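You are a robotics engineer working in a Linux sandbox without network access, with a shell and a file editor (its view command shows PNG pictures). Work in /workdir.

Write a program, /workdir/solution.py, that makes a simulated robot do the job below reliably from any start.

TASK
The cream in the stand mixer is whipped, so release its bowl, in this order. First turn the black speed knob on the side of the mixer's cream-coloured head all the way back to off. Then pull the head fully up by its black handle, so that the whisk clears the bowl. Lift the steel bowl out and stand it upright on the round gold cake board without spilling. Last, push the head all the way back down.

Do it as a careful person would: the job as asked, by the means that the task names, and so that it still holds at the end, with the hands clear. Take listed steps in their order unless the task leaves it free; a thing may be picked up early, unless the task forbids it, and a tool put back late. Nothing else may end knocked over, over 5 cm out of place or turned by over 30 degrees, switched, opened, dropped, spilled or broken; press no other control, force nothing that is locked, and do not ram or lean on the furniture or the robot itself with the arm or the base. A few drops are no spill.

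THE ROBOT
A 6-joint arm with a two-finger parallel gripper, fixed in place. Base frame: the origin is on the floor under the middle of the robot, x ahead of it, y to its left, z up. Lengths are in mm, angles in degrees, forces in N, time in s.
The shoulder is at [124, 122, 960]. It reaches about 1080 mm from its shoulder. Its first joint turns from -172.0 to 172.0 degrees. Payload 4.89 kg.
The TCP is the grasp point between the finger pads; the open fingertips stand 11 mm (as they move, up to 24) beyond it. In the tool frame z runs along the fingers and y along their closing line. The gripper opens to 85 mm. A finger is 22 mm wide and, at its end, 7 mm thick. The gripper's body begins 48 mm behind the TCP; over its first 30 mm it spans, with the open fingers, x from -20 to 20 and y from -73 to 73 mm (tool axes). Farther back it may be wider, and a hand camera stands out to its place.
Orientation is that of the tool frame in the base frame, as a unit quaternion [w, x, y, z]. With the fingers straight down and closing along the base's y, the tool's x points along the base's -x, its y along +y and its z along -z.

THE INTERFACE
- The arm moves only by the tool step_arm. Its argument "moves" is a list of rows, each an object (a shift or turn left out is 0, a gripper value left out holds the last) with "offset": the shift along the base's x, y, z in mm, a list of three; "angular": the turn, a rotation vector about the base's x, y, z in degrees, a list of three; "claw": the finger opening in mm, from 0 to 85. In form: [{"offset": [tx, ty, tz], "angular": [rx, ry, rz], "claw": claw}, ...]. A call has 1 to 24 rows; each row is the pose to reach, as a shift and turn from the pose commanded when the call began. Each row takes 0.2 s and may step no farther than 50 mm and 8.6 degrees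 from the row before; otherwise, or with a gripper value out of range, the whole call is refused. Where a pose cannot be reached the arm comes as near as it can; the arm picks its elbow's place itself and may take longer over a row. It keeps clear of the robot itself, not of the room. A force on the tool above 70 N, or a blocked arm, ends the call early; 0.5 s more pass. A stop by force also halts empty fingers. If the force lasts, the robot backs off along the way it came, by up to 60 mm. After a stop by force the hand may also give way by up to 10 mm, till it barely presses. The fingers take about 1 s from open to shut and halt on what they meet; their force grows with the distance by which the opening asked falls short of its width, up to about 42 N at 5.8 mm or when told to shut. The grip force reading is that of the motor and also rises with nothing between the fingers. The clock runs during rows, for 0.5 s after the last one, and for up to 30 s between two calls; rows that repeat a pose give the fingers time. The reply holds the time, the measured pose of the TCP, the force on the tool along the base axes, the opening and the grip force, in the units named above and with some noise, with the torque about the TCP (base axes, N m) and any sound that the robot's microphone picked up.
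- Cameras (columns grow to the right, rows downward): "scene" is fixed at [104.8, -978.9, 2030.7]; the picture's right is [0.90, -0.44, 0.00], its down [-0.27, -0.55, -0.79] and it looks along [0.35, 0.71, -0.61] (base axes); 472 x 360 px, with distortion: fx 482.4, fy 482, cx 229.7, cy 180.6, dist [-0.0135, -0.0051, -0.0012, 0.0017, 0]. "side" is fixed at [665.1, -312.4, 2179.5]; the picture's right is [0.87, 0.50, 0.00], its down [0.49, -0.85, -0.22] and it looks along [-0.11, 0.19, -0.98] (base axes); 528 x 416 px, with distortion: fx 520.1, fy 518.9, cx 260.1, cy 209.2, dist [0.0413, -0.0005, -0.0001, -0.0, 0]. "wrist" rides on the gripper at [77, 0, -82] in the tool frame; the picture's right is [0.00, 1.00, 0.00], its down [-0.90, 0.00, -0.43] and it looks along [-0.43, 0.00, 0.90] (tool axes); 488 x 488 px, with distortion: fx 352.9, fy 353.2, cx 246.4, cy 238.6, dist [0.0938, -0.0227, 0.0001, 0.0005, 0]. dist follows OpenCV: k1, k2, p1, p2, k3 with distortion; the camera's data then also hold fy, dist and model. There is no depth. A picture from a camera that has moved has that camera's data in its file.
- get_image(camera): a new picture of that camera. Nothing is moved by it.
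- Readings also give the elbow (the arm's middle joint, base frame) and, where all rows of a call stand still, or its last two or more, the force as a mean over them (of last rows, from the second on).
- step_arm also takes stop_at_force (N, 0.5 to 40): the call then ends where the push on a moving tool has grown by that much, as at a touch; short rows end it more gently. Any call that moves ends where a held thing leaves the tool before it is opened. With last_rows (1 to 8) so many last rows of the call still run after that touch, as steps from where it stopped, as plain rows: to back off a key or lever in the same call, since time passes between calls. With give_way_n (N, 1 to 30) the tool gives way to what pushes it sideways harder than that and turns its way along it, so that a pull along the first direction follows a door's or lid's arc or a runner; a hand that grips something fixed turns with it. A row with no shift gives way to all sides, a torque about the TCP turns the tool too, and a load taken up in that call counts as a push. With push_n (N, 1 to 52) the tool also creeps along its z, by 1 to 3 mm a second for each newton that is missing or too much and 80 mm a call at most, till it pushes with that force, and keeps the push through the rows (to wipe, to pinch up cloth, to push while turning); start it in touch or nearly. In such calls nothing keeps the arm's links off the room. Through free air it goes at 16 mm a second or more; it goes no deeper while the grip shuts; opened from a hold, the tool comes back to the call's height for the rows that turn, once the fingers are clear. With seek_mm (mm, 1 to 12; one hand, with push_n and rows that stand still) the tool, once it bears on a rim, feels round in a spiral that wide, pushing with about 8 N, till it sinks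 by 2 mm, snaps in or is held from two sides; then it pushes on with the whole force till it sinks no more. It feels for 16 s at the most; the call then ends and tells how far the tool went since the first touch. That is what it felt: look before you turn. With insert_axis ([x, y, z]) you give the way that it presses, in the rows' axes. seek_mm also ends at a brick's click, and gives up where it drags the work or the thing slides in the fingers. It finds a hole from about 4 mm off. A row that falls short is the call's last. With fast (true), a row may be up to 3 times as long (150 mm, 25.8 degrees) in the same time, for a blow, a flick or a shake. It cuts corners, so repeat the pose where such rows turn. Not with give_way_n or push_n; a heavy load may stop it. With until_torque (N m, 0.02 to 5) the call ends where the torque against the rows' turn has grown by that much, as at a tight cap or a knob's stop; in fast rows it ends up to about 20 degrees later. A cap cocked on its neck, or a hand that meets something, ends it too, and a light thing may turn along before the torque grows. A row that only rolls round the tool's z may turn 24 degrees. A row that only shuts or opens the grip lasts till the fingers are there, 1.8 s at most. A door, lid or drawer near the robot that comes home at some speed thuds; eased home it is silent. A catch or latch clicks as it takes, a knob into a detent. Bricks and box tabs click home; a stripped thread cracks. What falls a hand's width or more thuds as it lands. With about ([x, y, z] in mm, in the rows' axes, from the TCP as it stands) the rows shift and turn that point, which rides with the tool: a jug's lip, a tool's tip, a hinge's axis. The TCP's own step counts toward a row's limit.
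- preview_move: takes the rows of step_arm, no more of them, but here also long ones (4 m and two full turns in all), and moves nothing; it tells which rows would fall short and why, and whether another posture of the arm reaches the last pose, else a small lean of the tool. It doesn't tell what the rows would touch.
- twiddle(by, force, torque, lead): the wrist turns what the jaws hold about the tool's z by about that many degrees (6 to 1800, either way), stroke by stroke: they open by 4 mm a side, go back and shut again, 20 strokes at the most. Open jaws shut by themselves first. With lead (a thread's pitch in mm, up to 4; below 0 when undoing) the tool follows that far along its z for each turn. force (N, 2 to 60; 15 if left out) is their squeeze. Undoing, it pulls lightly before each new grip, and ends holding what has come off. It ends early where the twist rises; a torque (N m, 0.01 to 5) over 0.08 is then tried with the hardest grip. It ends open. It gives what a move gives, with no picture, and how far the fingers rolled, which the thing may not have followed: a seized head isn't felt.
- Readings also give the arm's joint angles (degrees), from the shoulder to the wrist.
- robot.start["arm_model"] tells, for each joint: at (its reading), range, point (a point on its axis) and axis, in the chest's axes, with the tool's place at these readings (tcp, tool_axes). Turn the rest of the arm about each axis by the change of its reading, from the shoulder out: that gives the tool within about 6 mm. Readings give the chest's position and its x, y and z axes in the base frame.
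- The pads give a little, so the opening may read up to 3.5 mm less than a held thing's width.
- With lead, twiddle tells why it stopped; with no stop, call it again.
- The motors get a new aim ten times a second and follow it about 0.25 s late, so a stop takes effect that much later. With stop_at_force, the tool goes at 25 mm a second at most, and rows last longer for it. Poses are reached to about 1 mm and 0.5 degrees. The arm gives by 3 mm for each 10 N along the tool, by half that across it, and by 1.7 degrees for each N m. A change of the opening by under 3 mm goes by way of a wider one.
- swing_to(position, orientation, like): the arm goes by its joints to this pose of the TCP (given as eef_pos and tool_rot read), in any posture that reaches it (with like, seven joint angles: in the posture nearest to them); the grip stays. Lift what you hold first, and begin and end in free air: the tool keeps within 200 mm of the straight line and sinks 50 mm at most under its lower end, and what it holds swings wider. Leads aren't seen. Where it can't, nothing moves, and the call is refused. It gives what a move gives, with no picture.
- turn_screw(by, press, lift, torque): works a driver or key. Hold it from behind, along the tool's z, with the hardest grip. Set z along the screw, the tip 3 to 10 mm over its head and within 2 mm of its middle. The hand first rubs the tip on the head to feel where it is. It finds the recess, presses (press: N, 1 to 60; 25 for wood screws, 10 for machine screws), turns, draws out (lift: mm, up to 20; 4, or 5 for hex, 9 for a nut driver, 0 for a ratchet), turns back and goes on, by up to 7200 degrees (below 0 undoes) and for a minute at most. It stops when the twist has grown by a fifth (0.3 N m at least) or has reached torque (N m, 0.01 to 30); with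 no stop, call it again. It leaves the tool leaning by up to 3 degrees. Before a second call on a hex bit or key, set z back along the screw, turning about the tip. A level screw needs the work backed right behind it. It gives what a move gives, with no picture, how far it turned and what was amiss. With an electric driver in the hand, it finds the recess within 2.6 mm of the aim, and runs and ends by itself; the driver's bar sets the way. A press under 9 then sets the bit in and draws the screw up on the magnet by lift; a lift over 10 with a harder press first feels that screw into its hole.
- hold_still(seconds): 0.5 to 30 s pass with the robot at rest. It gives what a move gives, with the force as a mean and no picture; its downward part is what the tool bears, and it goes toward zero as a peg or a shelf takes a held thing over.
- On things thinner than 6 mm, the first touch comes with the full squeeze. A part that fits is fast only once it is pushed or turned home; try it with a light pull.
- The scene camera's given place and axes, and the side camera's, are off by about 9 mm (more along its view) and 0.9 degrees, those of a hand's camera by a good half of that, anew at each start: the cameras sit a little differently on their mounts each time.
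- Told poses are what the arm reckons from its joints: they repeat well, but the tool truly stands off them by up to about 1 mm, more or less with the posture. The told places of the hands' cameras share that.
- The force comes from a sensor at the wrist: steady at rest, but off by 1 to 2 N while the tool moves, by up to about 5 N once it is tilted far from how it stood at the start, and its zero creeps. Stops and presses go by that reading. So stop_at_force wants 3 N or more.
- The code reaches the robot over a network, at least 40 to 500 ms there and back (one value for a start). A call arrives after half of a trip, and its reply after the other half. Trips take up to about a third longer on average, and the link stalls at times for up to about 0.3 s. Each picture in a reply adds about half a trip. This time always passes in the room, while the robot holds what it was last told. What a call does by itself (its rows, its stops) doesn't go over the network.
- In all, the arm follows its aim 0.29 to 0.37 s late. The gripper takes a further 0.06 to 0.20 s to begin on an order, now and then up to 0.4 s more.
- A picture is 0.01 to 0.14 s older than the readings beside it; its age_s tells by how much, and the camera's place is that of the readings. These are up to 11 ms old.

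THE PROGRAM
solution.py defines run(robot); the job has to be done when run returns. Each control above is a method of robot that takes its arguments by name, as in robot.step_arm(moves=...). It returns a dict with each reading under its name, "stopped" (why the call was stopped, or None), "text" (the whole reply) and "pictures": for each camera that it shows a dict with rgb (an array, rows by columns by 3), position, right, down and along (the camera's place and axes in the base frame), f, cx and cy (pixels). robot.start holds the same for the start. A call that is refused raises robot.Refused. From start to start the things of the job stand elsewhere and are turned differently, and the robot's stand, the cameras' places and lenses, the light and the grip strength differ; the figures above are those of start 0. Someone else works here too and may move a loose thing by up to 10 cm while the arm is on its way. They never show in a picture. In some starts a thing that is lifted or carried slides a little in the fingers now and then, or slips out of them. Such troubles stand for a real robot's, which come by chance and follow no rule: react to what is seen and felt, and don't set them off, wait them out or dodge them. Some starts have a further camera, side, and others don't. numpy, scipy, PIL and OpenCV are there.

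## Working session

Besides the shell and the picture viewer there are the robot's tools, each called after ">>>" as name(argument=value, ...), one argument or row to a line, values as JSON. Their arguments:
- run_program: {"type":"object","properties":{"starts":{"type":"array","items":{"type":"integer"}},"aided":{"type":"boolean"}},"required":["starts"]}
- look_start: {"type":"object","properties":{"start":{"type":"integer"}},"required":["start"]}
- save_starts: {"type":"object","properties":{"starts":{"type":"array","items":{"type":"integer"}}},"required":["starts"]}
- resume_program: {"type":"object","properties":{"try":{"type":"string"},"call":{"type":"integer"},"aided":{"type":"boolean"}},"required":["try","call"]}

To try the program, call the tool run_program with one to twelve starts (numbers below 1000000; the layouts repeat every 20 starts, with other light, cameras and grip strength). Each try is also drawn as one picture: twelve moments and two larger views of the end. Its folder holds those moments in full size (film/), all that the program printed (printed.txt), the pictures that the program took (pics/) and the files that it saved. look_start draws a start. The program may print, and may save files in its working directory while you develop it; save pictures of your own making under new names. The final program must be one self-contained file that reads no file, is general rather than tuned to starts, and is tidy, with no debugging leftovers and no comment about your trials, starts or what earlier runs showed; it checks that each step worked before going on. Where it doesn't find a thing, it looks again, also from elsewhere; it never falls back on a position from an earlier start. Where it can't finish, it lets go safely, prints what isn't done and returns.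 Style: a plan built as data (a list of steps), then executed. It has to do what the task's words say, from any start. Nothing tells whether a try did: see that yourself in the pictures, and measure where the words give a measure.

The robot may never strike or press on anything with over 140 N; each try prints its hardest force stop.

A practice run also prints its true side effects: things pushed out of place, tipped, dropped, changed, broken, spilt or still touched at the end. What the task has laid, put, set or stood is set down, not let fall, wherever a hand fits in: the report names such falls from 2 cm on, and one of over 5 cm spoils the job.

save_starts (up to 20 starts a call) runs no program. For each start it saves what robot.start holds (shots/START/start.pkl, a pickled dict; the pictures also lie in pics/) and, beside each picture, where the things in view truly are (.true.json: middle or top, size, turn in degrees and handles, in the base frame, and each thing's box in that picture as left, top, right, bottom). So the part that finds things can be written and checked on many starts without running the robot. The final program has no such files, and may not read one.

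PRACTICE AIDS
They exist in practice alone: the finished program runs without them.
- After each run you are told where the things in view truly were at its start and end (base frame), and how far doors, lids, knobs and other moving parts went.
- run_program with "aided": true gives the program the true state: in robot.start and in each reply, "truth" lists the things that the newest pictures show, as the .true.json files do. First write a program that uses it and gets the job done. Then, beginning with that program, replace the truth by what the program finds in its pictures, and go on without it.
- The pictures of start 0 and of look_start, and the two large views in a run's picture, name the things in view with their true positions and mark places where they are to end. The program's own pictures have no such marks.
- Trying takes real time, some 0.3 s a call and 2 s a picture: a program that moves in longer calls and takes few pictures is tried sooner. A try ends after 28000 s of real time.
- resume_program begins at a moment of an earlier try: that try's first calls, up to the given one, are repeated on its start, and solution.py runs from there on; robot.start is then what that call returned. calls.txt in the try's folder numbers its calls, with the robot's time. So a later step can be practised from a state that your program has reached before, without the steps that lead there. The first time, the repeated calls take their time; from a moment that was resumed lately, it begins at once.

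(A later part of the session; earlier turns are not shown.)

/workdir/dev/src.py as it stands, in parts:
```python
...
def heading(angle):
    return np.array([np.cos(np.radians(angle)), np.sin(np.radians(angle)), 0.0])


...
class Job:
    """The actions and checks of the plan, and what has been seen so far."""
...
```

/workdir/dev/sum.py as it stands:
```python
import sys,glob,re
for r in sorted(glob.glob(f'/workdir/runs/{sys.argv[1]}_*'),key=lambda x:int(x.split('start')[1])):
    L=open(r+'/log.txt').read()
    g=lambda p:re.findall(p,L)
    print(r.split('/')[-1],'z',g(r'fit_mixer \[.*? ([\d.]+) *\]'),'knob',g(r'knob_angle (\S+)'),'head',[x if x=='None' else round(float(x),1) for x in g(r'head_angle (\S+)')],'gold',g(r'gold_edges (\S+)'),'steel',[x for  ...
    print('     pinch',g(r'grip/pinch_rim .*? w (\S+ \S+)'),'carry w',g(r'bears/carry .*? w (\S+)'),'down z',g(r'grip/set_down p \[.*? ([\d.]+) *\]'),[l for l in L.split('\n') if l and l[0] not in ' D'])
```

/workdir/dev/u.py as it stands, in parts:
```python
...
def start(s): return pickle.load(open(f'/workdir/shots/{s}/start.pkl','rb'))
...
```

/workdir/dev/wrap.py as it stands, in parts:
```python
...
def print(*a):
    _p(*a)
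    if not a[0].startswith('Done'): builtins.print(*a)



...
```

```bash
cd /workdir; sed -n 352,435p dev/src.py; ls runs/010_start47 runs/010_start47/film; cat runs/010_start47/printed.txt
```

```text
        for view in views for seen, wanted in edges(view.sample(grid), np.arctan2(-y, -x))))
    return Circle(score, guess + np.append(offset * spacing, 0))


def gold_edges(colours, inward):
    """Edges that get yellower toward the inside."""
    down, right = np.nan_to_num(np.gradient(blur(yellowness(colours), 1.2)))
    size = np.sqrt(right ** 2 + down ** 2 + 0.025 ** 2)
    return (right / size, np.cos(inward)), (down / size, np.sin(inward))


def steel_edges(colours, inward):
    """Steps and thin lines in brightness, of either sign."""
    down, right = np.nan_to_num(np.gradient(blur(brightness(colours), 0.6)))
    size = blur(right ** 2 + down ** 2, 0.9) + 0.02 ** 2
    return ((blur(right ** 2 - down ** 2, 0.9) / size, np.cos(2 * inward)),
            (blur(2 * right * down, 0.9) / size, np.sin(2 * inward)))


def find_board(views, guess, half_size):
    """The middle of the cake board's top, by its gold edge; None if not seen."""
    edge = find_circle(views, at_height(guess, BOARD_TOP), half_size, BOARD_RADIUS, gold_edges)
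    return edge.centre if edge.score > 0.2 else None


def over_plinth(point, margin=0.0):
    return point[0] < PLINTH_FRONT + margin and abs(point[1]) < PLINTH_SIDE + margin


def find_bowl(views, guess, half_size):
    """The middle of the upright bowl's foot, on the mixer or the worktop; None if not seen."""
    best = Circle(0.7, None)
    for floor, on_mixer in ((SEAT[2], True), (BOARD_TOP, False)):
        rim = find_circle(views, at_height(guess, floor + BOWL_HEIGHT), half_size, RIM_RADIUS,
                          steel_edges)
        if over_plinth(rim.centre) == on_mixer and rim.score > best.score:
            best = Circle(rim.score, at_height(rim.centre, floor))
    return best.centre


# ---------------------------------------------------------------- moving

class Arm:
    """The robot, with poses and forces given in a frame of choice."""

    def __init__(self, robot):
        self.robot = robot
        self.reading = robot.start
        self.frame = np.eye(4)
        self.mount_error = np.zeros(6)
        self.aim = self.pose

    def work_in(self, frame):
        self.aim = np.linalg.inv(frame) @ self.frame @ self.aim
        self.frame = frame

    @property
    def pose(self):
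        w, x, y, z = self.reading["tool_rot"]
        rotation = Rotation.from_quat([x, y, z, w]).as_rotvec(degrees=True)
        return np.linalg.inv(self.frame) @ shift(self.reading["eef_pos"]) @ turn(rotation)

    @property
    def force(self):
        return self.frame[:3, :3].T @ self.reading["wrist_force"]

    @property
    def opening(self):
        return self.reading["gripper_width"]

    @property
    def shoulder(self):
        """Where the first joint's axis meets the shoulder's height."""
        start = self.robot.start
        point = np.add(start["chest position"], start["arm_model"]["point"][0])
        return place(np.linalg.inv(self.frame), point)

    def follow(self, poses, claw=None, **stops):
        """Pass through the poses; gives the reason if the arm stopped before the last."""
        for first in range(0, len(poses), MAX_ROWS):
            batch, rows = poses[first:first + MAX_ROWS], []
            for pose in batch:
                offset, rotation = difference(self.frame @ self.aim, self.frame @ pose)
                rows.append({"offset": offset.tolist(), "angular": rotation.tolist()})
runs/010_start47:
calls.txt
film
film.png
log.txt
pics
printed.txt
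solution.py

runs/010_start47/film:
00_0s.png
01_14s.png
02_33s.png
03_47s.png
04_64s.png
05_76s.png
06_96s.png
07_110s.png
08_133s.png
09_150s.png
10_181s.png
11_194s.png
cameras ['scene', 'wrist', 'side']
stand the bowl on the cake board: the hand no longer bears the bowl
```

View /workdir/runs/010_start47/film.png

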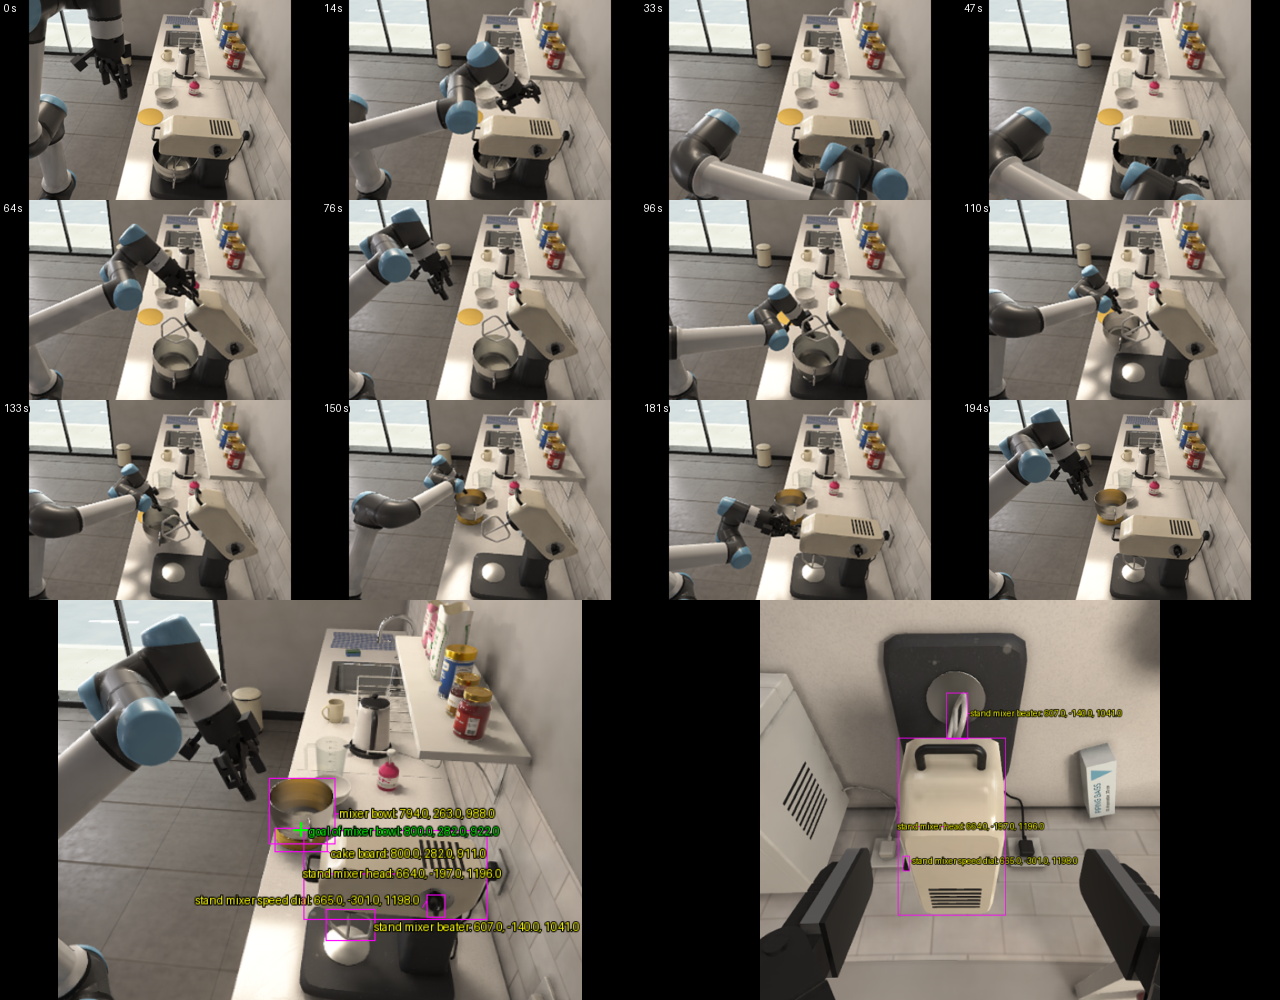

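```bash
cd /workdir; cat runs/010_start47/calls.txt | sed -n 44,62p; python3 dev/sum.py 010; python3 -m pyflakes dev/src.py 2>&1 | head
```

```text
44 83.8 s get_image
45 86.5 s step_arm
46 90.1 s step_arm
47 91.4 s hold_still
48 93.0 s step_arm
49 95.8 s step_arm
50 97.1 s hold_still
51 102.7 s step_arm
52 104.0 s hold_still
53 106.8 s step_arm
54 108.1 s hold_still
55 109.5 s step_arm
56 111.3 s step_arm
57 114.5 s step_arm
58 116.8 s step_arm
59 117.0 s get_image
60 118.7 s step_arm
61 118.8 s get_image
62 121.6 s step_arm
010_start40 z ['909.4'] knob ['42', '1'] head [0.2, 49.9, 49.9, 0.2] gold ['0.94', '0.07', '0.42'] steel ['0.93', '0.53', '0.37', '0.95']
     pinch ['4.0 28.7'] carry w ['4.7', '4.7', '4.7'] down z ['136.7'] []
010_start41 z ['909.3'] knob ['43', '1'] head [-0.0, 50.0, 49.8, 0.2] gold ['0.93', '0.09', '0.41'] steel ['0.92', '0.46', '0.36', '0.92']
     pinch ['3.6 27.7'] carry w ['4.3', '4.3', '4.3'] down z ['137.2'] []
010_start42 z ['910.2'] knob ['42', '2'] head [0.2, 49.8, 49.9, 0.3] gold ['0.94', '0.11', '0.43'] steel ['0.93', '0.56', '0.37', '0.95']
     pinch ['3.2 36.6'] carry w ['3.2', '3.2', '3.2'] down z ['135.1'] []
010_start43 z ['910.8'] knob ['44', '1'] head [-0.0, 49.8, 49.7, -0.1] gold ['0.93', '0.11', '0.43'] steel ['0.93', '0.55', '0.38', '0.93']
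     pinch ['3.7 32.2'] carry w ['3.9', '3.9', '3.9'] down z ['137.1'] []
010_start44 z ['909.5'] knob ['43', '2'] head [0.1, 49.9, 49.8, 0.1] gold ['0.96', '0.11', '0.43'] steel ['0.94', '0.53', '0.33', '0.92']
     pinch ['3.6 19.9'] carry w ['4.8', '4.8', '4.8'] down z ['137.5'] []
010_start45 z ['911.2'] knob ['42', '1'] head [-0.2, 49.7, 49.7, -0.2] gold ['0.93', '0.09', '0.41'] steel ['0.92', '0.52', '0.36', '0.91']
     pinch ['3.5 28.9'] carry w ['3.8', '3.8', '3.8'] down z ['136.2'] []
010_start46 z ['910.3'] knob ['43', '1'] head [0.1, 50.0, 49.9, 0.1] gold ['0.95', '0.11', '0.42'] steel ['0.92', '0.56', '0.38', '0.93']
     pinch ['3.4 32.8'] carry w ['3.4', '4.2', '4.2'] down z ['135.2'] []
010_start47 z ['911.5'] knob ['43', '1'] head [-0.1, 49.7, 49.6, -0.1] gold ['0.91', '0.09', '0.43'] steel ['0.92', '0.57', '0.33', '0.91', '0.42', '0.93']
     pinch ['3.6 25.0', '3.2 23.9'] carry w ['4.3', '3.6', '3.6', '3.6', '3.6'] down z ['164.3', '139.3'] ['stand the bowl on the cake board: the hand no longer bears the bowl']
010_start48 z ['912.2'] knob ['43', '2'] head [-0.3, 49.9, 49.8, -0.3] gold ['0.95', '0.09', '0.4'] steel ['0.92', '0.51', '0.36', '0.93']
     pinch ['3.6 23.4'] carry w ['4.4', '4.4', '4.4'] down z ['136.5'] []
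010_start49 z ['911.2'] knob ['43', '1'] head [-0.1, 49.8, 49.8, -0.1] gold ['0.91', '0.1', '0.43'] steel ['0.92', '0.47', '0.39', '0.93']
     pinch ['3.4 25.6'] carry w ['4.6', '4.6', '4.6'] down z ['137.1'] []
010_start50 z ['911.7'] knob ['42', '1'] head [-0.1, 49.7, 49.7, -0.1] gold ['0.94', '0.12', '0.43'] steel ['0.93', '0.53', '0.34', '0.93']
     pinch ['3.2 41.1'] carry w ['3.6', '3.6', '3.6'] down z ['135.6'] []
010_start51 z ['910.7'] knob ['43', '1'] head [0.0, 49.8, 49.7, 0.0] gold ['0.9', '0.1', '0.43'] steel ['0.94', '0.55', '0.37', '0.91']
     pinch ['3.2 38.3'] carry w ['3.6', '3.6', '3.6'] down z ['134.9'] []
python3.13: No module named pyflakes
```

```bash
cd /workdir/dev; cat > inj.py <<'EOF'


# ================================================================ dev fault injection
import os
_rng = np.random.default_rng(int.from_bytes(os.urandom(4), 'little'))
_MODE = 'MODE'
_run2 = run


def run(robot):
    builtins.print('cwd', os.getcwd())
    if _MODE == 'board':
        _sb = Job.survey_board
        done = []

        def sb(self):
            _sb(self)
            if not done:
                done.append(1)
                for _ in range(1000):
                    off = _rng.uniform(35, 100) * heading(_rng.uniform(0, 360))
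                    b = self.board + off
                    if 180 < b[0] < 375 and -440 < b[1] < -255: break
                builtins.print('INJECT board estimate off by', off.round(), 'true', self.board.round())
                self.board = b
        Job.survey_board = sb
        # also: scene camera only, or no usable fixed picture at the start
        robot.start['pictures'].pop('side', None)
        if _rng.random() < 0.4:
            builtins.print('INJECT blank scene picture')
            robot.start['pictures']['scene']['rgb'] = robot.start['pictures']['scene']['rgb'] * 0
    _run2(robot)
EOF
cat src.py wrap.py > ../solution.py; sed "s/'MODE'/'board'/" inj.py >> ../solution.py; python3 -c "import ast;ast.parse(open('/workdir/solution.py').read())"
```

```text
(no output)
```

>>> run_program(
  starts=[21,22,23,24,25,27,28,29],
)

```text
start 21: the program ran to its end; ended at 156 s after 81 calls; force stops 0; side effects: none; picture: runs/011_start21/film.png
truly, at the start (base frame, mm): stand mixer speed dial middle [700.0, -407.0, 1198.0], turned to 40.0 degrees (shut 0.0, open 120.0); stand mixer head middle [699.0, -303.0, 1196.0], turned to -0.0 degrees (shut 0.0, open 50.0); mixer bowl middle [629.0, -259.0, 1026.0], turned -135.0 degrees; cake board middle [806.0, 49.0, 911.0], turned -177.0 degrees
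truly, at the end (base frame, mm): stand mixer speed dial middle [700.0, -407.0, 1198.0], turned to 0.0 degrees (shut 0.0, open 120.0); stand mixer head middle [699.0, -303.0, 1196.0], turned to -0.0 degrees (shut 0.0, open 50.0); mixer bowl middle [794.0, 36.0, 988.0], turned -134.0 degrees; cake board middle [806.0, 49.0, 911.0], turned -177.0 degrees; stand mixer beater middle [642.0, -246.0, 1041.0], turned to 10426.4 degrees (shut 0.0, open 180.0)
truly, parts that move: stand mixer speed dial turns from 0 (shut) to 120 (open) degrees: 40 at the start, -0 to 40 on the way, 0 at the end; stand mixer head turns from 0 (shut) to 50 (open) degrees: -0 at the start, -0 to 50 on the way, -0 at the end; stand mixer beater turns from 0 (shut) to 180 (open) degrees: 4965 at the start, 4965 to 10426.4 on the way, 10426.4 at the end; microwave door turns from 0 (shut) to 100 (open) degrees: 0 at the start, 0 to 0 on the way, 0 at the end; colouring pump slides from 0 (shut) to 13 (open) mm: -0 at the start, -0 to -0 on the way, -0 at the end
cwd /workdir/runs/011_start21
cameras ['scene', 'wrist']
INJECT board estimate off by [53. 32.  0.] true [ 298. -326.    3.]

start 22: the program ran to its end; ended at 195 s after 106 calls; force stops 0; side effects: none; picture: runs/011_start22/film.png
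truly, at the start (base frame, mm): stand mixer speed dial middle [630.0, -407.0, 1198.0], turned to 40.0 degrees (shut 0.0, open 120.0); stand mixer head middle [629.0, -303.0, 1196.0], turned to -0.0 degrees (shut 0.0, open 50.0); mixer bowl middle [558.0, -259.0, 1026.0], turned -135.0 degrees; cake board middle [745.0, 98.0, 911.0], turned -12.0 degrees
truly, at the end (base frame, mm): stand mixer speed dial middle [630.0, -407.0, 1198.0], turned to 0.0 degrees (shut 0.0, open 120.0); stand mixer head middle [629.0, -303.0, 1196.0], turned to -0.0 degrees (shut 0.0, open 50.0); mixer bowl middle [733.0, 82.0, 988.0], turned -134.0 degrees; cake board middle [744.0, 98.0, 911.0], turned -12.0 degrees; stand mixer beater middle [571.0, -246.0, 1041.0], turned to 12060.8 degrees (shut 0.0, open 180.0)
truly, parts that move: stand mixer speed dial turns from 0 (shut) to 120 (open) degrees: 40 at the start, -0 to 40 on the way, 0 at the end; stand mixer head turns from 0 (shut) to 50 (open) degrees: -0 at the start, -0 to 50 on the way, -0 at the end; stand mixer beater turns from 0 (shut) to 180 (open) degrees: 6689.4 at the start, 6689.4 to 12060.8 on the way, 12060.8 at the end; microwave door turns from 0 (shut) to 100 (open) degrees: 0 at the start, 0 to 0 on the way, 0 at the end; colouring pump slides from 0 (shut) to 13 (open) mm: -0 at the start, -0 to -0 on the way, -0 at the end; top prep counter drawer slides from 0 (shut) to 475 (open) mm: 0 at the start, 0 to 0 on the way, 0 at the end; second prep counter drawer slides from 0 (shut) to 475 (open) mm: 0 at the start, 0 to 0 on the way, 0 at the end
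cwd /workdir/runs/011_start22
INJECT blank scene picture
cameras ['scene', 'wrist']
INJECT board estimate off by [-18.  48.   0.] true [ 326. -366.    3.]
stand the bowl on the cake board: the check does not hold yet

start 23: the program ran to its end; ended at 189 s after 103 calls; force stops 0; side effects: none; picture: runs/011_start23/film.png
truly, at the start (base frame, mm): stand mixer speed dial middle [700.0, -407.0, 1198.0], turned to 40.0 degrees (shut 0.0, open 120.0); stand mixer head middle [699.0, -303.0, 1196.0], turned to -0.0 degrees (shut 0.0, open 50.0); mixer bowl middle [629.0, -259.0, 1026.0], turned -135.0 degrees; cake board middle [856.0, 59.0, 911.0], turned -20.0 degrees
truly, at the end (base frame, mm): stand mixer speed dial middle [700.0, -407.0, 1198.0], turned to 0.1 degrees (shut 0.0, open 120.0); stand mixer head middle [699.0, -303.0, 1196.0], turned to -0.0 degrees (shut 0.0, open 50.0); mixer bowl middle [842.0, 43.0, 988.0], turned -136.0 degrees; cake board middle [856.0, 59.0, 911.0], turned -20.0 degrees; stand mixer beater middle [642.0, -246.0, 1041.0], turned to 10419.2 degrees (shut 0.0, open 180.0)
truly, parts that move: stand mixer speed dial turns from 0 (shut) to 120 (open) degrees: 40 at the start, 0.1 to 40 on the way, 0.1 at the end; stand mixer head turns from 0 (shut) to 50 (open) degrees: -0 at the start, -0 to 50 on the way, -0 at the end; stand mixer beater turns from 0 (shut) to 180 (open) degrees: 4907.4 at the start, 4907.4 to 10419.2 on the way, 10419.2 at the end; microwave door turns from 0 (shut) to 100 (open) degrees: 0 at the start, 0 to 0 on the way, 0 at the end; colouring pump slides from 0 (shut) to 13 (open) mm: -0 at the start, -0 to -0 on the way, -0 at the end; top prep counter drawer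 slides from 0 (shut) to 475 (open) mm: 0 at the start, 0 to 0 on the way, 0 at the end; second prep counter drawer slides from 0 (shut) to 475 (open) mm: 0 at the start, 0 to 0 on the way, 0 at the end
cwd /workdir/runs/011_start23
cameras ['scene', 'wrist']
INJECT board estimate off by [-34.  52.   0.] true [ 271. -366.    3.]
stand the bowl on the cake board: the check does not hold yet

start 24: the program ran to its end; ended at 221 s after 113 calls; force stops 0; side effects: none; picture: runs/011_start24/film.png
truly, at the start (base frame, mm): stand mixer speed dial middle [665.0, -372.0, 1198.0], turned to 40.0 degrees (shut 0.0, open 120.0); stand mixer head middle [664.0, -268.0, 1196.0], turned to -0.0 degrees (shut 0.0, open 50.0); mixer bowl middle [594.0, -224.0, 1026.0], turned -135.0 degrees; cake board middle [864.0, 61.0, 911.0], turned 25.0 degrees
truly, at the end (base frame, mm): stand mixer speed dial middle [665.0, -372.0, 1198.0], turned to 0.0 degrees (shut 0.0, open 120.0); stand mixer head middle [664.0, -268.0, 1196.0], turned to -0.0 degrees (shut 0.0, open 50.0); mixer bowl middle [854.0, 45.0, 988.0], turned -130.0 degrees; cake board middle [864.0, 60.0, 911.0], turned 25.0 degrees; stand mixer beater middle [607.0, -211.0, 1041.0], turned to 10700.0 degrees (shut 0.0, open 180.0)
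truly, parts that move: stand mixer speed dial turns from 0 (shut) to 120 (open) degrees: 40 at the start, -0 to 40 on the way, 0 at the end; stand mixer head turns from 0 (shut) to 50 (open) degrees: -0 at the start, -0 to 50 on the way, -0 at the end; stand mixer beater turns from 0 (shut) to 180 (open) degrees: 4871.4 at the start, 4871.4 to 10700 on the way, 10700 at the end; microwave door turns from 0 (shut) to 100 (open) degrees: 0 at the start, 0 to 0 on the way, 0 at the end; colouring pump slides from 0 (shut) to 13 (open) mm: -0 at the start, -0 to -0 on the way, -0 at the end; second prep counter drawer slides from 0 (shut) to 475 (open) mm: 0 at the start, 0 to 0 on the way, 0 at the end; top prep counter drawer slides from 0 (shut) to 475 (open) mm: 0 at the start, 0 to 0 on the way, 0 at the end
cwd /workdir/runs/011_start24
cameras ['scene', 'wrist']
INJECT board estimate off by [ 46. -55.   0.] true [ 214. -375.    3.]
stand the bowl on the cake board: the check does not hold yet

start 25: the program ran to its end; ended at 151 s after 81 calls; force stops 0; side effects: none; picture: runs/011_start25/film.png
truly, at the start (base frame, mm): stand mixer speed dial middle [700.0, -407.0, 1198.0], turned to 40.0 degrees (shut 0.0, open 120.0); stand mixer head middle [699.0, -303.0, 1196.0], turned to -0.0 degrees (shut 0.0, open 50.0); mixer bowl middle [629.0, -259.0, 1026.0], turned -135.0 degrees; cake board middle [875.0, 91.0, 911.0], turned -19.0 degrees
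truly, at the end (base frame, mm): stand mixer speed dial middle [700.0, -407.0, 1198.0], turned to 0.0 degrees (shut 0.0, open 120.0); stand mixer head middle [699.0, -303.0, 1196.0], turned to -0.0 degrees (shut 0.0, open 50.0); mixer bowl middle [865.0, 71.0, 988.0], turned -122.0 degrees; cake board middle [875.0, 90.0, 911.0], turned -19.0 degrees; stand mixer beater middle [642.0, -246.0, 1041.0], turned to 11844.8 degrees (shut 0.0, open 180.0)
truly, parts that move: stand mixer speed dial turns from 0 (shut) to 120 (open) degrees: 40 at the start, -0 to 40 on the way, 0 at the end; stand mixer head turns from 0 (shut) to 50 (open) degrees: -0 at the start, -0 to 50 on the way, -0 at the end; stand mixer beater turns from 0 (shut) to 180 (open) degrees: 6552.6 at the start, 6552.6 to 11844.8 on the way, 11844.8 at the end; microwave door turns from 0 (shut) to 100 (open) degrees: 0 at the start, 0 to 0 on the way, 0 at the end; colouring pump slides from 0 (shut) to 13 (open) mm: -0 at the start, -0 to -0 on the way, -0 at the end
cwd /workdir/runs/011_start25
INJECT blank scene picture
cameras ['scene', 'wrist']
INJECT board estimate off by [-18.  48.   0.] true [ 277. -404.    3.]

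start 27: the program ran to its end; ended at 219 s after 118 calls; force stops 0; side effects: none; picture: runs/011_start27/film.png
truly, at the start (base frame, mm): stand mixer speed dial middle [665.0, -301.0, 1198.0], turned to 40.0 degrees (shut 0.0, open 120.0); stand mixer head middle [664.0, -197.0, 1196.0], turned to -0.0 degrees (shut 0.0, open 50.0); mixer bowl middle [594.0, -153.0, 1026.0], turned -135.0 degrees; cake board middle [800.0, 282.0, 911.0], turned 130.0 degrees
truly, at the end (base frame, mm): stand mixer speed dial middle [665.0, -301.0, 1198.0], turned to 0.0 degrees (shut 0.0, open 120.0); stand mixer head middle [664.0, -197.0, 1196.0], turned to -0.0 degrees (shut 0.0, open 50.0); mixer bowl middle [788.0, 259.0, 988.0], turned -122.0 degrees; cake board middle [797.0, 277.0, 911.0], turned 129.0 degrees; stand mixer beater middle [607.0, -140.0, 1041.0], turned to 11960.0 degrees (shut 0.0, open 180.0)
truly, parts that move: stand mixer speed dial turns from 0 (shut) to 120 (open) degrees: 40 at the start, -0 to 40 on the way, 0 at the end; stand mixer head turns from 0 (shut) to 50 (open) degrees: -0 at the start, -0 to 50 on the way, -0 at the end; stand mixer beater turns from 0 (shut) to 180 (open) degrees: 6473.4 at the start, 6473.4 to 11960 on the way, 11960 at the end; microwave door turns from 0 (shut) to 100 (open) degrees: 0 at the start, 0 to 0 on the way, 0 at the end; top prep counter drawer slides from 0 (shut) to 475 (open) mm: 0 at the start, 0 to 0 on the way, 0 at the end; colouring pump slides from 0 (shut) to 13 (open) mm: -0 at the start, -0 to -0 on the way, -0 at the end; second prep counter drawer slides from 0 (shut) to 475 (open) mm: 0 at the start, 0 to 0 on the way, 0 at the end
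cwd /workdir/runs/011_start27
INJECT blank scene picture
cameras ['scene', 'wrist']
INJECT board estimate off by [-24.  63.   0.] true [ 367. -435.    3.]
stand the bowl on the cake board: the hand no longer bears the bowl
stand the bowl on the cake board: the hand no longer bears the bowl

start 28: the program ran to its end; ended at 206 s after 103 calls; force stops 0; side effects: none; picture: runs/011_start28/film.png
truly, at the start (base frame, mm): stand mixer speed dial middle [665.0, -372.0, 1198.0], turned to 40.0 degrees (shut 0.0, open 120.0); stand mixer head middle [664.0, -268.0, 1196.0], turned to -0.0 degrees (shut 0.0, open 50.0); mixer bowl middle [594.0, -224.0, 1026.0], turned -135.0 degrees; cake board middle [773.0, 23.0, 911.0], turned 147.0 degrees
truly, at the end (base frame, mm): stand mixer speed dial middle [665.0, -372.0, 1198.0], turned to 0.0 degrees (shut 0.0, open 120.0); stand mixer head middle [664.0, -268.0, 1196.0], turned to -0.0 degrees (shut 0.0, open 50.0); mixer bowl middle [760.0, 8.0, 988.0], turned -134.0 degrees; cake board middle [773.0, 23.0, 911.0], turned 147.0 degrees; stand mixer beater middle [607.0, -211.0, 1041.0], turned to 10692.8 degrees (shut 0.0, open 180.0)
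truly, parts that move: stand mixer speed dial turns from 0 (shut) to 120 (open) degrees: 40 at the start, -0 to 40 on the way, 0 at the end; stand mixer head turns from 0 (shut) to 50 (open) degrees: -0 at the start, -0 to 50 on the way, -0 at the end; stand mixer beater turns from 0 (shut) to 180 (open) degrees: 4900.2 at the start, 4900.2 to 10692.8 on the way, 10692.8 at the end; microwave door turns from 0 (shut) to 100 (open) degrees: 0 at the start, 0 to 0 on the way, 0 at the end; colouring pump slides from 0 (shut) to 13 (open) mm: -0 at the start, -0 to -0 on the way, -0 at the end; top prep counter drawer slides from 0 (shut) to 475 (open) mm: 0 at the start, 0 to 0 on the way, 0 at the end; second prep counter drawer slides from 0 (shut) to 475 (open) mm: 0 at the start, 0 to 0 on the way, 0 at the end
cwd /workdir/runs/011_start28
cameras ['scene', 'wrist']
INJECT board estimate off by [-26. -50.   0.] true [ 253. -284.    3.]
stand the bowl on the cake board: the check does not hold yet

start 29: the program ran to its end; ended at 225 s after 127 calls; force stops 0; side effects: mixer bowl tipped; picture: runs/011_start29/film.png
truly, at the start (base frame, mm): stand mixer speed dial middle [700.0, -407.0, 1198.0], turned to 40.0 degrees (shut 0.0, open 120.0); stand mixer head middle [699.0, -303.0, 1196.0], turned to -0.0 degrees (shut 0.0, open 50.0); mixer bowl middle [629.0, -259.0, 1026.0], turned -135.0 degrees; cake board middle [888.0, -10.0, 911.0], turned 66.0 degrees
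truly, at the end (base frame, mm): stand mixer speed dial middle [743.0, -450.0, 1216.0], turned to 0.0 degrees (shut 0.0, open 120.0); stand mixer head middle [760.0, -363.0, 1272.0], turned to 50.0 degrees (shut 0.0, open 50.0); mixer bowl middle [900.0, -42.0, 988.0], turned -109.0 degrees; cake board middle [888.0, -10.0, 911.0], turned 66.0 degrees; sealed box of piping bags middle [1086.0, -180.0, 940.0], turned 150.0 degrees; strawberry jam jar middle [1038.0, -204.0, 1411.0], turned -135.0 degrees; honey jar middle [1116.0, -126.0, 1408.0], turned -135.0 degrees; stand mixer plug middle [1016.0, -379.0, 1060.0], turned -135.0 degrees; cereal bowl middle [1024.0, 249.0, 944.0], turned 135.0 degrees; stand mixer beater middle [639.0, -243.0, 1234.0], turned to 11153.6 degrees (shut 0.0, open 180.0); lid middle [1116.0, -126.0, 1452.0], turned -135.0 degrees; lid middle [1038.0, -204.0, 1459.0], turned -135.0 degrees; baking powder tin middle [1201.0, -41.0, 1423.0], turned -135.0 degrees; stand mixer middle [692.0, -296.0, 1022.0], turned -135.0 degrees; stand mixer cord middle [943.0, -381.0, 937.0]; colouring pump middle [1247.0, 196.0, 1055.0], slid to -0.0 (shut 0.0, open 13.0)
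truly, parts that move: stand mixer speed dial turns from 0 (shut) to 120 (open) degrees: 40 at the start, -0 to 40 on the way, 0 at the end; stand mixer head turns from 0 (shut) to 50 (open) degrees: -0 at the start, -0 to 50 on the way, 50 at the end; stand mixer beater turns from 0 (shut) to 180 (open) degrees: 5184.6 at the start, 5184.6 to 11153.6 on the way, 11153.6 at the end; microwave door turns from 0 (shut) to 100 (open) degrees: 0 at the start, 0 to 0 on the way, 0 at the end; top prep counter drawer slides from 0 (shut) to 475 (open) mm: 0 at the start, 0 to 0 on the way, 0 at the end; colouring pump slides from 0 (shut) to 13 (open) mm: -0 at the start, -0 to -0 on the way, -0 at the end; second prep counter drawer slides from 0 (shut) to 475 (open) mm: 0 at the start, 0 to 0 on the way, 0 at the end
cwd /workdir/runs/011_start29
cameras ['scene', 'wrist']
INJECT board estimate off by [37.  4.  0.] true [ 199. -340.    3.]
stand the bowl on the cake board: the check does not hold yet
stand the bowl on the cake board: the cake board is not to be seen
letting go: the arm stopped on its way (a pose is out of reach)
stand the bowl on the cake board: the cake board is not to be seen
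letting go: the arm stopped on its way (a pose is out of reach)
stand the bowl on the cake board: the cake board is not to be seen
letting go: the arm stopped on its way (a pose is out of reach)
stand the bowl on the cake board: the cake board is not to be seen
letting go: the arm stopped on its way (a pose is out of reach)
stand the bowl on the cake board: the hand no longer bears the bowl
letting go: the arm stopped on its way (stopped in row 5: the held thing left the tool; the commanded pose is now the measured one)
Not done: stand the bowl on the cake board; push the head all the way down; take the hand clear
```

View /workdir/runs/011_start29/film.png

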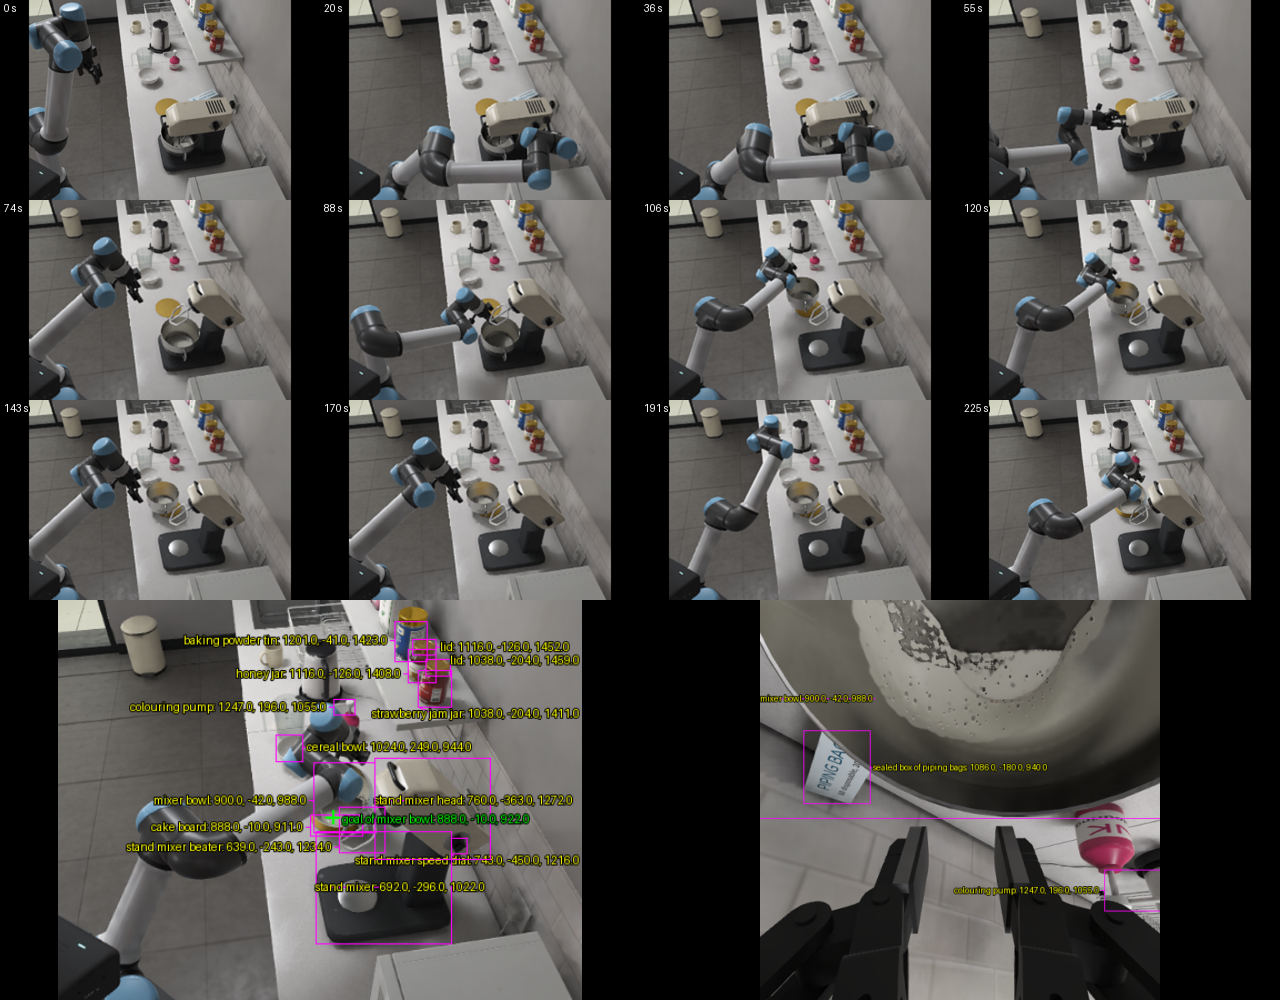

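```bash
cd /workdir; sed -n '/Done: pull the head/,$p' runs/011_start29/log.txt | cut -c1-220
```

```text
Done: pull the head fully up
  [38] t74 move_bowl/carry_out p [399.6 -20.8 479. ] F [ 0.   0.8 -0.1] T [-0.16  0.    0.07] w 85.3 0.0 q [-24.  70.]  
  [39] t76 survey_board/sb p [ 395.5 -274.5  345.3] F [ 0.7  0.7 -0.3] T [-0.11  0.12 -0.01] w 85.3 0.2 q [-8. 53.]  
  [40] pic ['survey_board', 'sb']
   == gold_edges 0.94 [ 199.  -340.5    3. ] base [887.2  -9.8 912.4]
  [41] t80 survey_bowl/move_bowl p [365.5 105.2 320.2] F [0.9 0.8 0. ] T [-0.08  0.1   0.03] w 85.3 0.0 q [-53. 100.]  
  [42] pic ['survey_bowl', 'move_bowl']
  [43] t82 survey_bowl/move_bowl p [390.6  32.5 319.3] F [ 1.1  0.8 -0.1] T [-0.13  0.16  0.02] w 85.3 0.0 q [-35. 100.]  
  [44] pic ['survey_bowl', 'move_bowl']
   == steel_edges 0.93 [205.   0. 190.] base [ 642.5 -246.6 1099.4]
   == steel_edges 0.49 [172.  -16.5 153. ] base [ 677.5 -258.3 1062.4]
  [45] t85 take_bowl/move_bowl p [267.  -88.2 222.4] F [1.4 0.8 0. ] T [-0.11  0.15  0.07] w 30.8 0.0 q [-22. 109.]  
  [46] t88 approach/pinch_rim p [225.2 -93.4 175.1] F [0.9 0.6 0.5] T [-0.08  0.06  0.06] w 30.8 0.0 q [-24. 102.]  
  [47] t89 bears/pinch_rim p [225.3 -93.3 175.1] F [1.3 0.6 0.3] T [-0.08  0.13  0.06] w 30.8 0.0 q [-24. 102.]  
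  [48] t91 grip/pinch_rim p [225.6 -93.8 174.8] F [ 1.7 -0.   0.4] T [-0.62 -0.03  0.01] w 4.1 23.5 q [-24. 102.]  
  [49] t94 carry/take_bowl p [225.5 -94.4 199.5] F [ 0.6  0.6 -9.1] T [-0.92 -0.03  0.04] w 4.8 25.1 q [-24.  99.]  
  [50] t95 bears/carry p [225.5 -94.5 199.5] F [ 0.6  0.5 -9.3] T [-0.91 -0.01  0.02] w 4.8 24.7 q [-24.  99.]  
  [51] t100 carry/carry_to_board p [ 245.8 -314.5  175.3] F [ 0.9  0.4 -8.4] T [-0.86 -0.03  0.03] w 4.8 24.0 q [-4. 76.]  
  [52] t102 bears/carry p [ 245.6 -314.3  175.2] F [ 0.7  0.3 -8.3] T [-0.88 -0.08  0.03] w 4.8 24.5 q [-4. 76.]  
  [53] t104 carry/carry_to_board p [ 256.4 -431.   174.8] F [ 0.7  1.  -9.1] T [-0.96  0.    0.07] w 4.8 24.8 q [ 3. 55.]  
  [54] t106 bears/carry p [ 256.4 -431.2  174.8] F [ 0.4  1.  -9. ] T [-0.95 -0.05  0.06] w 4.8 24.5 q [ 3. 55.]  
  [55] pic ['move_bowl', 'carry_out']
   == gold_edges 0.11 [ 192.8 -342.8    3. ] base [893.2 -12.6 912.4]
  [56] t112 set_down/move_bowl p [ 257.  -431.2  139.3] F [ 1.4  0.8 -8. ] T [-0.93 -0.05  0.05] w 4.8 24.3 q [ 3. 59.]  
  [57] t113 set_down/move_bowl p [ 256.7 -431.4  136.9] F [ 0.9 -0.6 -5.4] T [-0.71 -0.12  0.02] w 4.3 24.8 q [ 3. 59.] stopped in row 5: the force on the tool changed by as much as was aske 
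  [58] t114 bears/set_down p [ 256.5 -431.4  136.9] F [ 1.2 -0.1 -6.8] T [-0.7  -0.08 -0.02] w 4.3 24.7 q [ 3. 59.]  
  [59] t116 set_down/move_bowl p [ 257.1 -431.4  136.8] F [-0.2 -2.2 -0.5] T [-0.65 -0.21  0.01] w 4.3 24.2 q [ 3. 59.]  
  [60] t117 bears/set_down p [ 257.2 -431.2  136.7] F [ 0.5 -1.9  0.9] T [-0.72 -0.11  0.05] w 4.3 24.3 q [ 3. 59.]  
  [61] t120 grip/set_down p [ 257.6 -431.2  136.4] F [ 0.6  0.1 -0.1] T [-0.03  0.08 -0.01] w 30.0 0.0 q [ 3. 59.]  
  [62] t121 back_off/set_down p [ 293.6 -426.3  193.1] F [ 0.2  0.5 -0.5] T [-0.09  0.05  0.03] w 30.0 0.1 q [ 5. 59.]  
  [63] t124 survey_bowl/bowl_is_on_board p [ 379.2 -195.9  321.6] F [ 0.6  1.2 -0.6] T [-0.2   0.07  0.02] w 85.3 0.0 q [-13.  84.]  
  [64] pic ['survey_bowl', 'bowl_is_on_board']
  [65] t126 survey_bowl/bowl_is_on_board p [ 410.3 -262.1  320.3] F [0.9 0.5 0.1] T [-0.09  0.12  0.  ] w 85.3 0.0 q [-2. 76.]  
  [66] pic ['survey_bowl', 'bowl_is_on_board']
   == steel_edges 0.33 [ 302.2 -305.2  190. ] base [ 789.2   38.1 1099.4]
   == steel_edges 0.93 [ 239.2 -336.7  153. ] base [ 856.    15.9 1062.4]
   == gold_edges 0.08 [ 200.2 -339.7    3. ] base [885.8  -9.5 912.4]
stand the bowl on the cake board: the check does not hold yet
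  [67] t129 move_bowl/carry_out p [399.8 -18.4 480.3] F [ 0.4  0.6 -0.5] T [-0.07  0.06  0.04] w 85.3 0.1 q [-24.  70.]  
  [68] t132 survey_board/sb p [ 395.6 -272.6  346. ] F [ 0.4  1.1 -0.6] T [-0.16  0.06 -0.01] w 85.3 0.0 q [-8. 53.]  
  [69] pic ['survey_board', 'sb']
   == gold_edges 0.19 [  49.  -355.5    3. ] base [1004.  -105.2  912.4]
  [70] t134 survey_board/sb p [ 396.  -142.7  346.2] F [ 0.2  0.9 -0.3] T [-0.12  0.02  0.  ] w 85.3 0.0 q [-20.  70.]  
  [71] pic ['survey_board', 'sb']
   == gold_edges 0.16 [  59.5 -404.     3. ] base [1030.8  -63.4  912.4]
  [72] t137 survey_board/sb p [ 395.9 -423.3  346.4] F [ 0.1  0.8 -0.5] T [-0.13  0.02  0.02] w 85.3 0.0 q [2. 1.]  
  [73] pic ['survey_board', 'sb']
   == gold_edges 0.18 [  47.5 -316.5    3. ] base [ 977.5 -133.8  912.4]
stand the bowl on the cake board: the cake board is not to be seen
  [74] t138 grip/let_go p [ 396.4 -422.2  345.9] F [-0.1  1.  -0.7] T [-0.17 -0.01  0.02] w 85.3 0.0 q [2. 1.]  
  [75] t139 back_off/let_go p [ 396.4 -422.1  346.8] F [ 0.8  0.7 -1. ] T [-0.14  0.11 -0.01] w 85.3 0.1 q [2. 1.]  ['out of reach, approached as far as the arm can: row 1 (row 1: joint 3 at its end (1 is at ']
letting go: the arm stopped on its way (a pose is out of reach)
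  [76] t143 move_bowl/carry_out p [399.9 -19.  480.7] F [ 0.4  0.2 -0.4] T [-0.04  0.04  0.  ] w 85.3 0.0 q [-24.  70.]  
  [77] t145 survey_board/sb p [ 396.1 -273.6  347.1] F [ 0.8  0.6 -0.9] T [-0.11  0.1  -0.02] w 85.3 0.1 q [-8. 53.]  
  [78] pic ['survey_board', 'sb']
   == gold_edges 0.18 [  50.5 -351.     3. ] base [ 999.7 -107.3  912.4]
  [79] t147 survey_board/sb p [ 396.2 -143.   346.4] F [ 0.6  0.6 -0.2] T [-0.08  0.07  0.02] w 85.3 0.0 q [-20.  70.]  
  [80] pic ['survey_board', 'sb']
   == gold_edges 0.15 [  59.5 -405.5    3. ] base [1031.9  -62.4  912.4]
  [81] t150 survey_board/sb p [ 396.2 -422.6  345.4] F [0.8 0.6 0.1] T [-0.08  0.11 -0.01] w 85.3 0.0 q [2. 5.]  
  [82] pic ['survey_board', 'sb']
   == gold_edges 0.18 [  44.5 -304.5    3. ] base [ 971.1 -144.4  912.4]
stand the bowl on the cake board: the cake board is not to be seen
  [83] t152 grip/let_go p [ 396.2 -422.3  345.8] F [ 0.8  0.4 -0.1] T [-0.06  0.1   0.  ] w 85.3 0.1 q [2. 5.]  
  [84] t153 back_off/let_go p [ 396.2 -422.3  345.7] F [0.5 0.2 0. ] T [-0.04  0.07  0.  ] w 85.3 0.0 q [2. 5.]  ['out of reach, approached as far as the arm can: row 1 (row 1: joint 3 at its end (1 is at ']
letting go: the arm stopped on its way (a pose is out of reach)
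  [85] t156 move_bowl/carry_out p [400.5 -19.4 479.9] F [ 0.3  0.4 -0.1] T [-0.08  0.01  0.02] w 85.3 0.1 q [-24.  70.]  
  [86] t159 survey_board/sb p [ 396.7 -273.8  346.8] F [0.9 0.8 0.5] T [-0.11  0.15 -0.01] w 85.3 0.1 q [-8. 53.]  
  [87] pic ['survey_board', 'sb']
   == gold_edges 0.19 [  47.5 -355.5    3. ] base [1005.  -106.2  912.4]
  [88] t161 survey_board/sb p [ 396.2 -143.4  346.5] F [ 0.1  1.1 -0.7] T [-0.17  0.01 -0.01] w 85.3 0.1 q [-19.  70.]  
  [89] pic ['survey_board', 'sb']
   == gold_edges 0.16 [  55. -413.    3.] base [1040.4  -60.2  912.4]
  [90] t164 survey_board/sb p [ 397.2 -422.1  345. ] F [ 0.6  1.  -0.2] T [-0.16  0.07 -0.02] w 85.3 0.1 q [2. 6.]  
  [91] pic ['survey_board', 'sb']
   == gold_edges 0.18 [  44.5 -307.5    3. ] base [ 973.3 -142.3  912.4]
stand the bowl on the cake board: the cake board is not to be seen
  [92] t166 grip/let_go p [ 397.  -421.7  344.9] F [ 0.6  0.4 -0.4] T [-0.07  0.08  0.  ] w 85.3 0.0 q [2. 6.]  
  [93] t166 back_off/let_go p [ 396.9 -421.8  344.8] F [ 0.6  0.5 -0.5] T [-0.09  0.09 -0.01] w 85.3 0.3 q [2. 6.]  ['out of reach, approached as far as the arm can: row 1 (row 1: joint 3 at its end (1 is at ']
letting go: the arm stopped on its way (a pose is out of reach)
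  [94] t170 move_bowl/carry_out p [400.3 -20.3 479.6] F [ 0.4  0.3 -0.2] T [-0.04  0.04  0.03] w 85.3 0.0 q [-24.  70.]  
  [95] t172 survey_board/sb p [ 396.1 -274.4  346.8] F [ 0.9  1.2 -0.7] T [-0.18  0.12  0.01] w 85.3 0.2 q [-8. 52.]  
  [96] pic ['survey_board', 'sb']
   == gold_edges 0.19 [  47.5 -355.5    3. ] base [1005.  -106.2  912.4]
  [97] t175 survey_board/sb p [ 396.  -144.   346.9] F [ 0.2  0.9 -1.1] T [-0.16  0.04  0.  ] w 85.3 0.1 q [-19.  69.]  
  [98] pic ['survey_board', 'sb']
   == gold_edges 0.17 [  58. -410.    3.] base [1036.1  -60.2  912.4]
  [99] t178 survey_board/sb p [ 397.2 -423.3  345.2] F [ 0.4  1.  -0.6] T [-0.16  0.07  0.  ] w 85.3 0.1 q [2. 4.]  
  [100] pic ['survey_board', 'sb']
   == gold_edges 0.17 [  44.5 -312.     3. ] base [ 976.4 -139.1  912.4]
stand the bowl on the cake board: the cake board is not to be seen
  [101] t179 grip/let_go p [ 397.1 -422.8  345.3] F [0.6 0.9 0. ] T [-0.13  0.09  0.01] w 85.3 0.1 q [2. 4.]  
  [102] t180 back_off/let_go p [ 397.1 -422.8  345.3] F [ 0.8  0.9 -0.2] T [-0.13  0.12  0.  ] w 85.3 0.1 q [2. 4.]  ['out of reach, approached as far as the arm can: row 1 (row 1: joint 3 at its end (1 is at ']
letting go: the arm stopped on its way (a pose is out of reach)
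  [103] t184 move_bowl/carry_out p [400.3 -19.9 480.6] F [ 0.3  0.1 -0.3] T [-0.04  0.02  0.01] w 85.3 0.1 q [-24.  70.]  
  [104] t186 survey_board/sb p [ 396.3 -273.3  347.2] F [ 0.9  1.7 -0.5] T [-0.25  0.11 -0.04] w 85.3 0.0 q [-8. 53.]  
  [105] pic ['survey_board', 'sb']
   == gold_edges 0.19 [  49.  -352.5    3. ] base [1001.9 -107.3  912.4]
  [106] t188 survey_board/sb p [ 396.  -143.1  347. ] F [0.2 1.1 0.2] T [-0.13  0.04  0.  ] w 85.3 0.1 q [-20.  70.]  
  [107] pic ['survey_board', 'sb']
   == gold_edges 0.16 [  52.  -408.5    3. ] base [1039.3  -65.5  912.4]
  [108] t191 survey_board/sb p [ 396.7 -422.2  345.3] F [ 0.6  1.4 -0.3] T [-0.2   0.08 -0.01] w 85.3 0.0 q [2. 6.]  
  [109] pic ['survey_board', 'sb']
   == gold_edges 0.2 [  44.5 -303.     3. ] base [ 970.1 -145.5  912.4]
  [110] t194 survey_bowl/move_bowl p [ 379.9 -197.2  322.2] F [ 1.   0.6 -0.1] T [-0.1   0.11 -0.01] w 85.3 0.0 q [-13.  84.]  
  [111] pic ['survey_bowl', 'move_bowl']
  [112] t196 survey_bowl/move_bowl p [ 413.4 -263.   320. ] F [0.5 0.9 0. ] T [-0.13  0.06  0.03] w 85.3 0.1 q [-2. 77.]  
  [113] pic ['survey_bowl', 'move_bowl']
   == steel_edges 0.34 [ 303.7 -305.2  190. ] base [ 788.1   39.1 1099.4]
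   == steel_edges 0.93 [ 239.2 -335.2  153. ] base [ 855.    14.8 1062.4]
  [114] t199 take_bowl/move_bowl p [ 301.7 -422.   186.1] F [ 2.1  0.8 -0.1] T [-0.1   0.2   0.05] w 30.4 0.0 q [ 7. 69.]  
  [115] t203 approach/pinch_rim p [ 259.3 -429.2  138.7] F [0.7 0.6 0.4] T [-0.06  0.02  0.05] w 30.4 0.1 q [ 3. 60.]  
  [116] t204 bears/pinch_rim p [ 259.4 -429.3  138.6] F [0.4 0.6 0.4] T [-0.09 -0.01  0.06] w 30.4 0.0 q [ 3. 60.]  
  [117] t206 grip/pinch_rim p [ 260.  -430.   138.1] F [-0.2 -2.1 -0.1] T [-0.66 -0.01  0.09] w 3.6 23.5 q [ 3. 60.]  
  [118] t209 carry/take_bowl p [ 258.9 -430.1  175.2] F [ 0.9  0.9 -8.6] T [-0.93 -0.04  0.04] w 4.8 24.7 q [ 3. 56.]  
  [119] t210 bears/carry p [ 259.3 -430.   175. ] F [ 0.8  0.6 -8.4] T [-0.89 -0.07  0.02] w 4.8 24.6 q [ 3. 56.]  
  [120] t214 carry/carry_to_board p [ 122.  -368.9  186.7] F [14.9 -1.8  9.5] T [-0.03 -0.33 -0.58] w 6.4 26.5 q [-13.  50.]  
  [121] t215 bears/carry p [ 121.7 -368.8  186.5] F [14.6 -1.4  9.4] T [ 0.02 -0.3  -0.6 ] w 6.4 27.0 q [-13.  50.]  
stand the bowl on the cake board: the hand no longer bears the bowl
  [122] t217 set_down/let_go p [ 121.5 -369.9  186.1] F [ 2.   0.3 -4.7] T [-0.63 -0.11 -0.02] w 6.4 27.2 q [-12.  49.] stopped in row 5: the force on the tool changed by as much as was aske 
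  [123] t218 bears/set_down p [ 122.2 -370.1  185.5] F [ 2.8  0.8 -3.2] T [-0.5  -0.06 -0.08] w 6.4 26.7 q [-12.  50.]  
  [124] t220 set_down/let_go p [ 123.  -370.3  184.4] F [ 4.9 -0.2  0.3] T [-0.35 -0.03 -0.16] w 6.4 26.8 q [-12.  50.]  
  [125] t221 bears/set_down p [ 122.9 -370.3  184.3] F [ 4.9 -0.2  0.2] T [-0.32 -0.02 -0.18] w 6.4 27.1 q [-12.  50.]  
  [126] t223 grip/set_down p [ 124.4 -370.2  183.9] F [ 6.   2.2 -0.4] T [-0.35 -0.05 -0.36] w 31.2 2.6 q [-12.  50.]  
  [127] t225 back_off/set_down p [ 142.4 -351.7  230.2] F [ 1.1  1.6 -0.1] T [-0.22  0.09  0.04] w 30.0 0.0 q [-13.  52.] stopped in row 5: the held thing left the tool; the commanded pose is  
letting go: the arm stopped on its way (stopped in row 5: the held thing left the tool; the commanded pose is now the measured one)
Not done: stand the bowl on the cake board; push the head all the way down; take the hand clear
```

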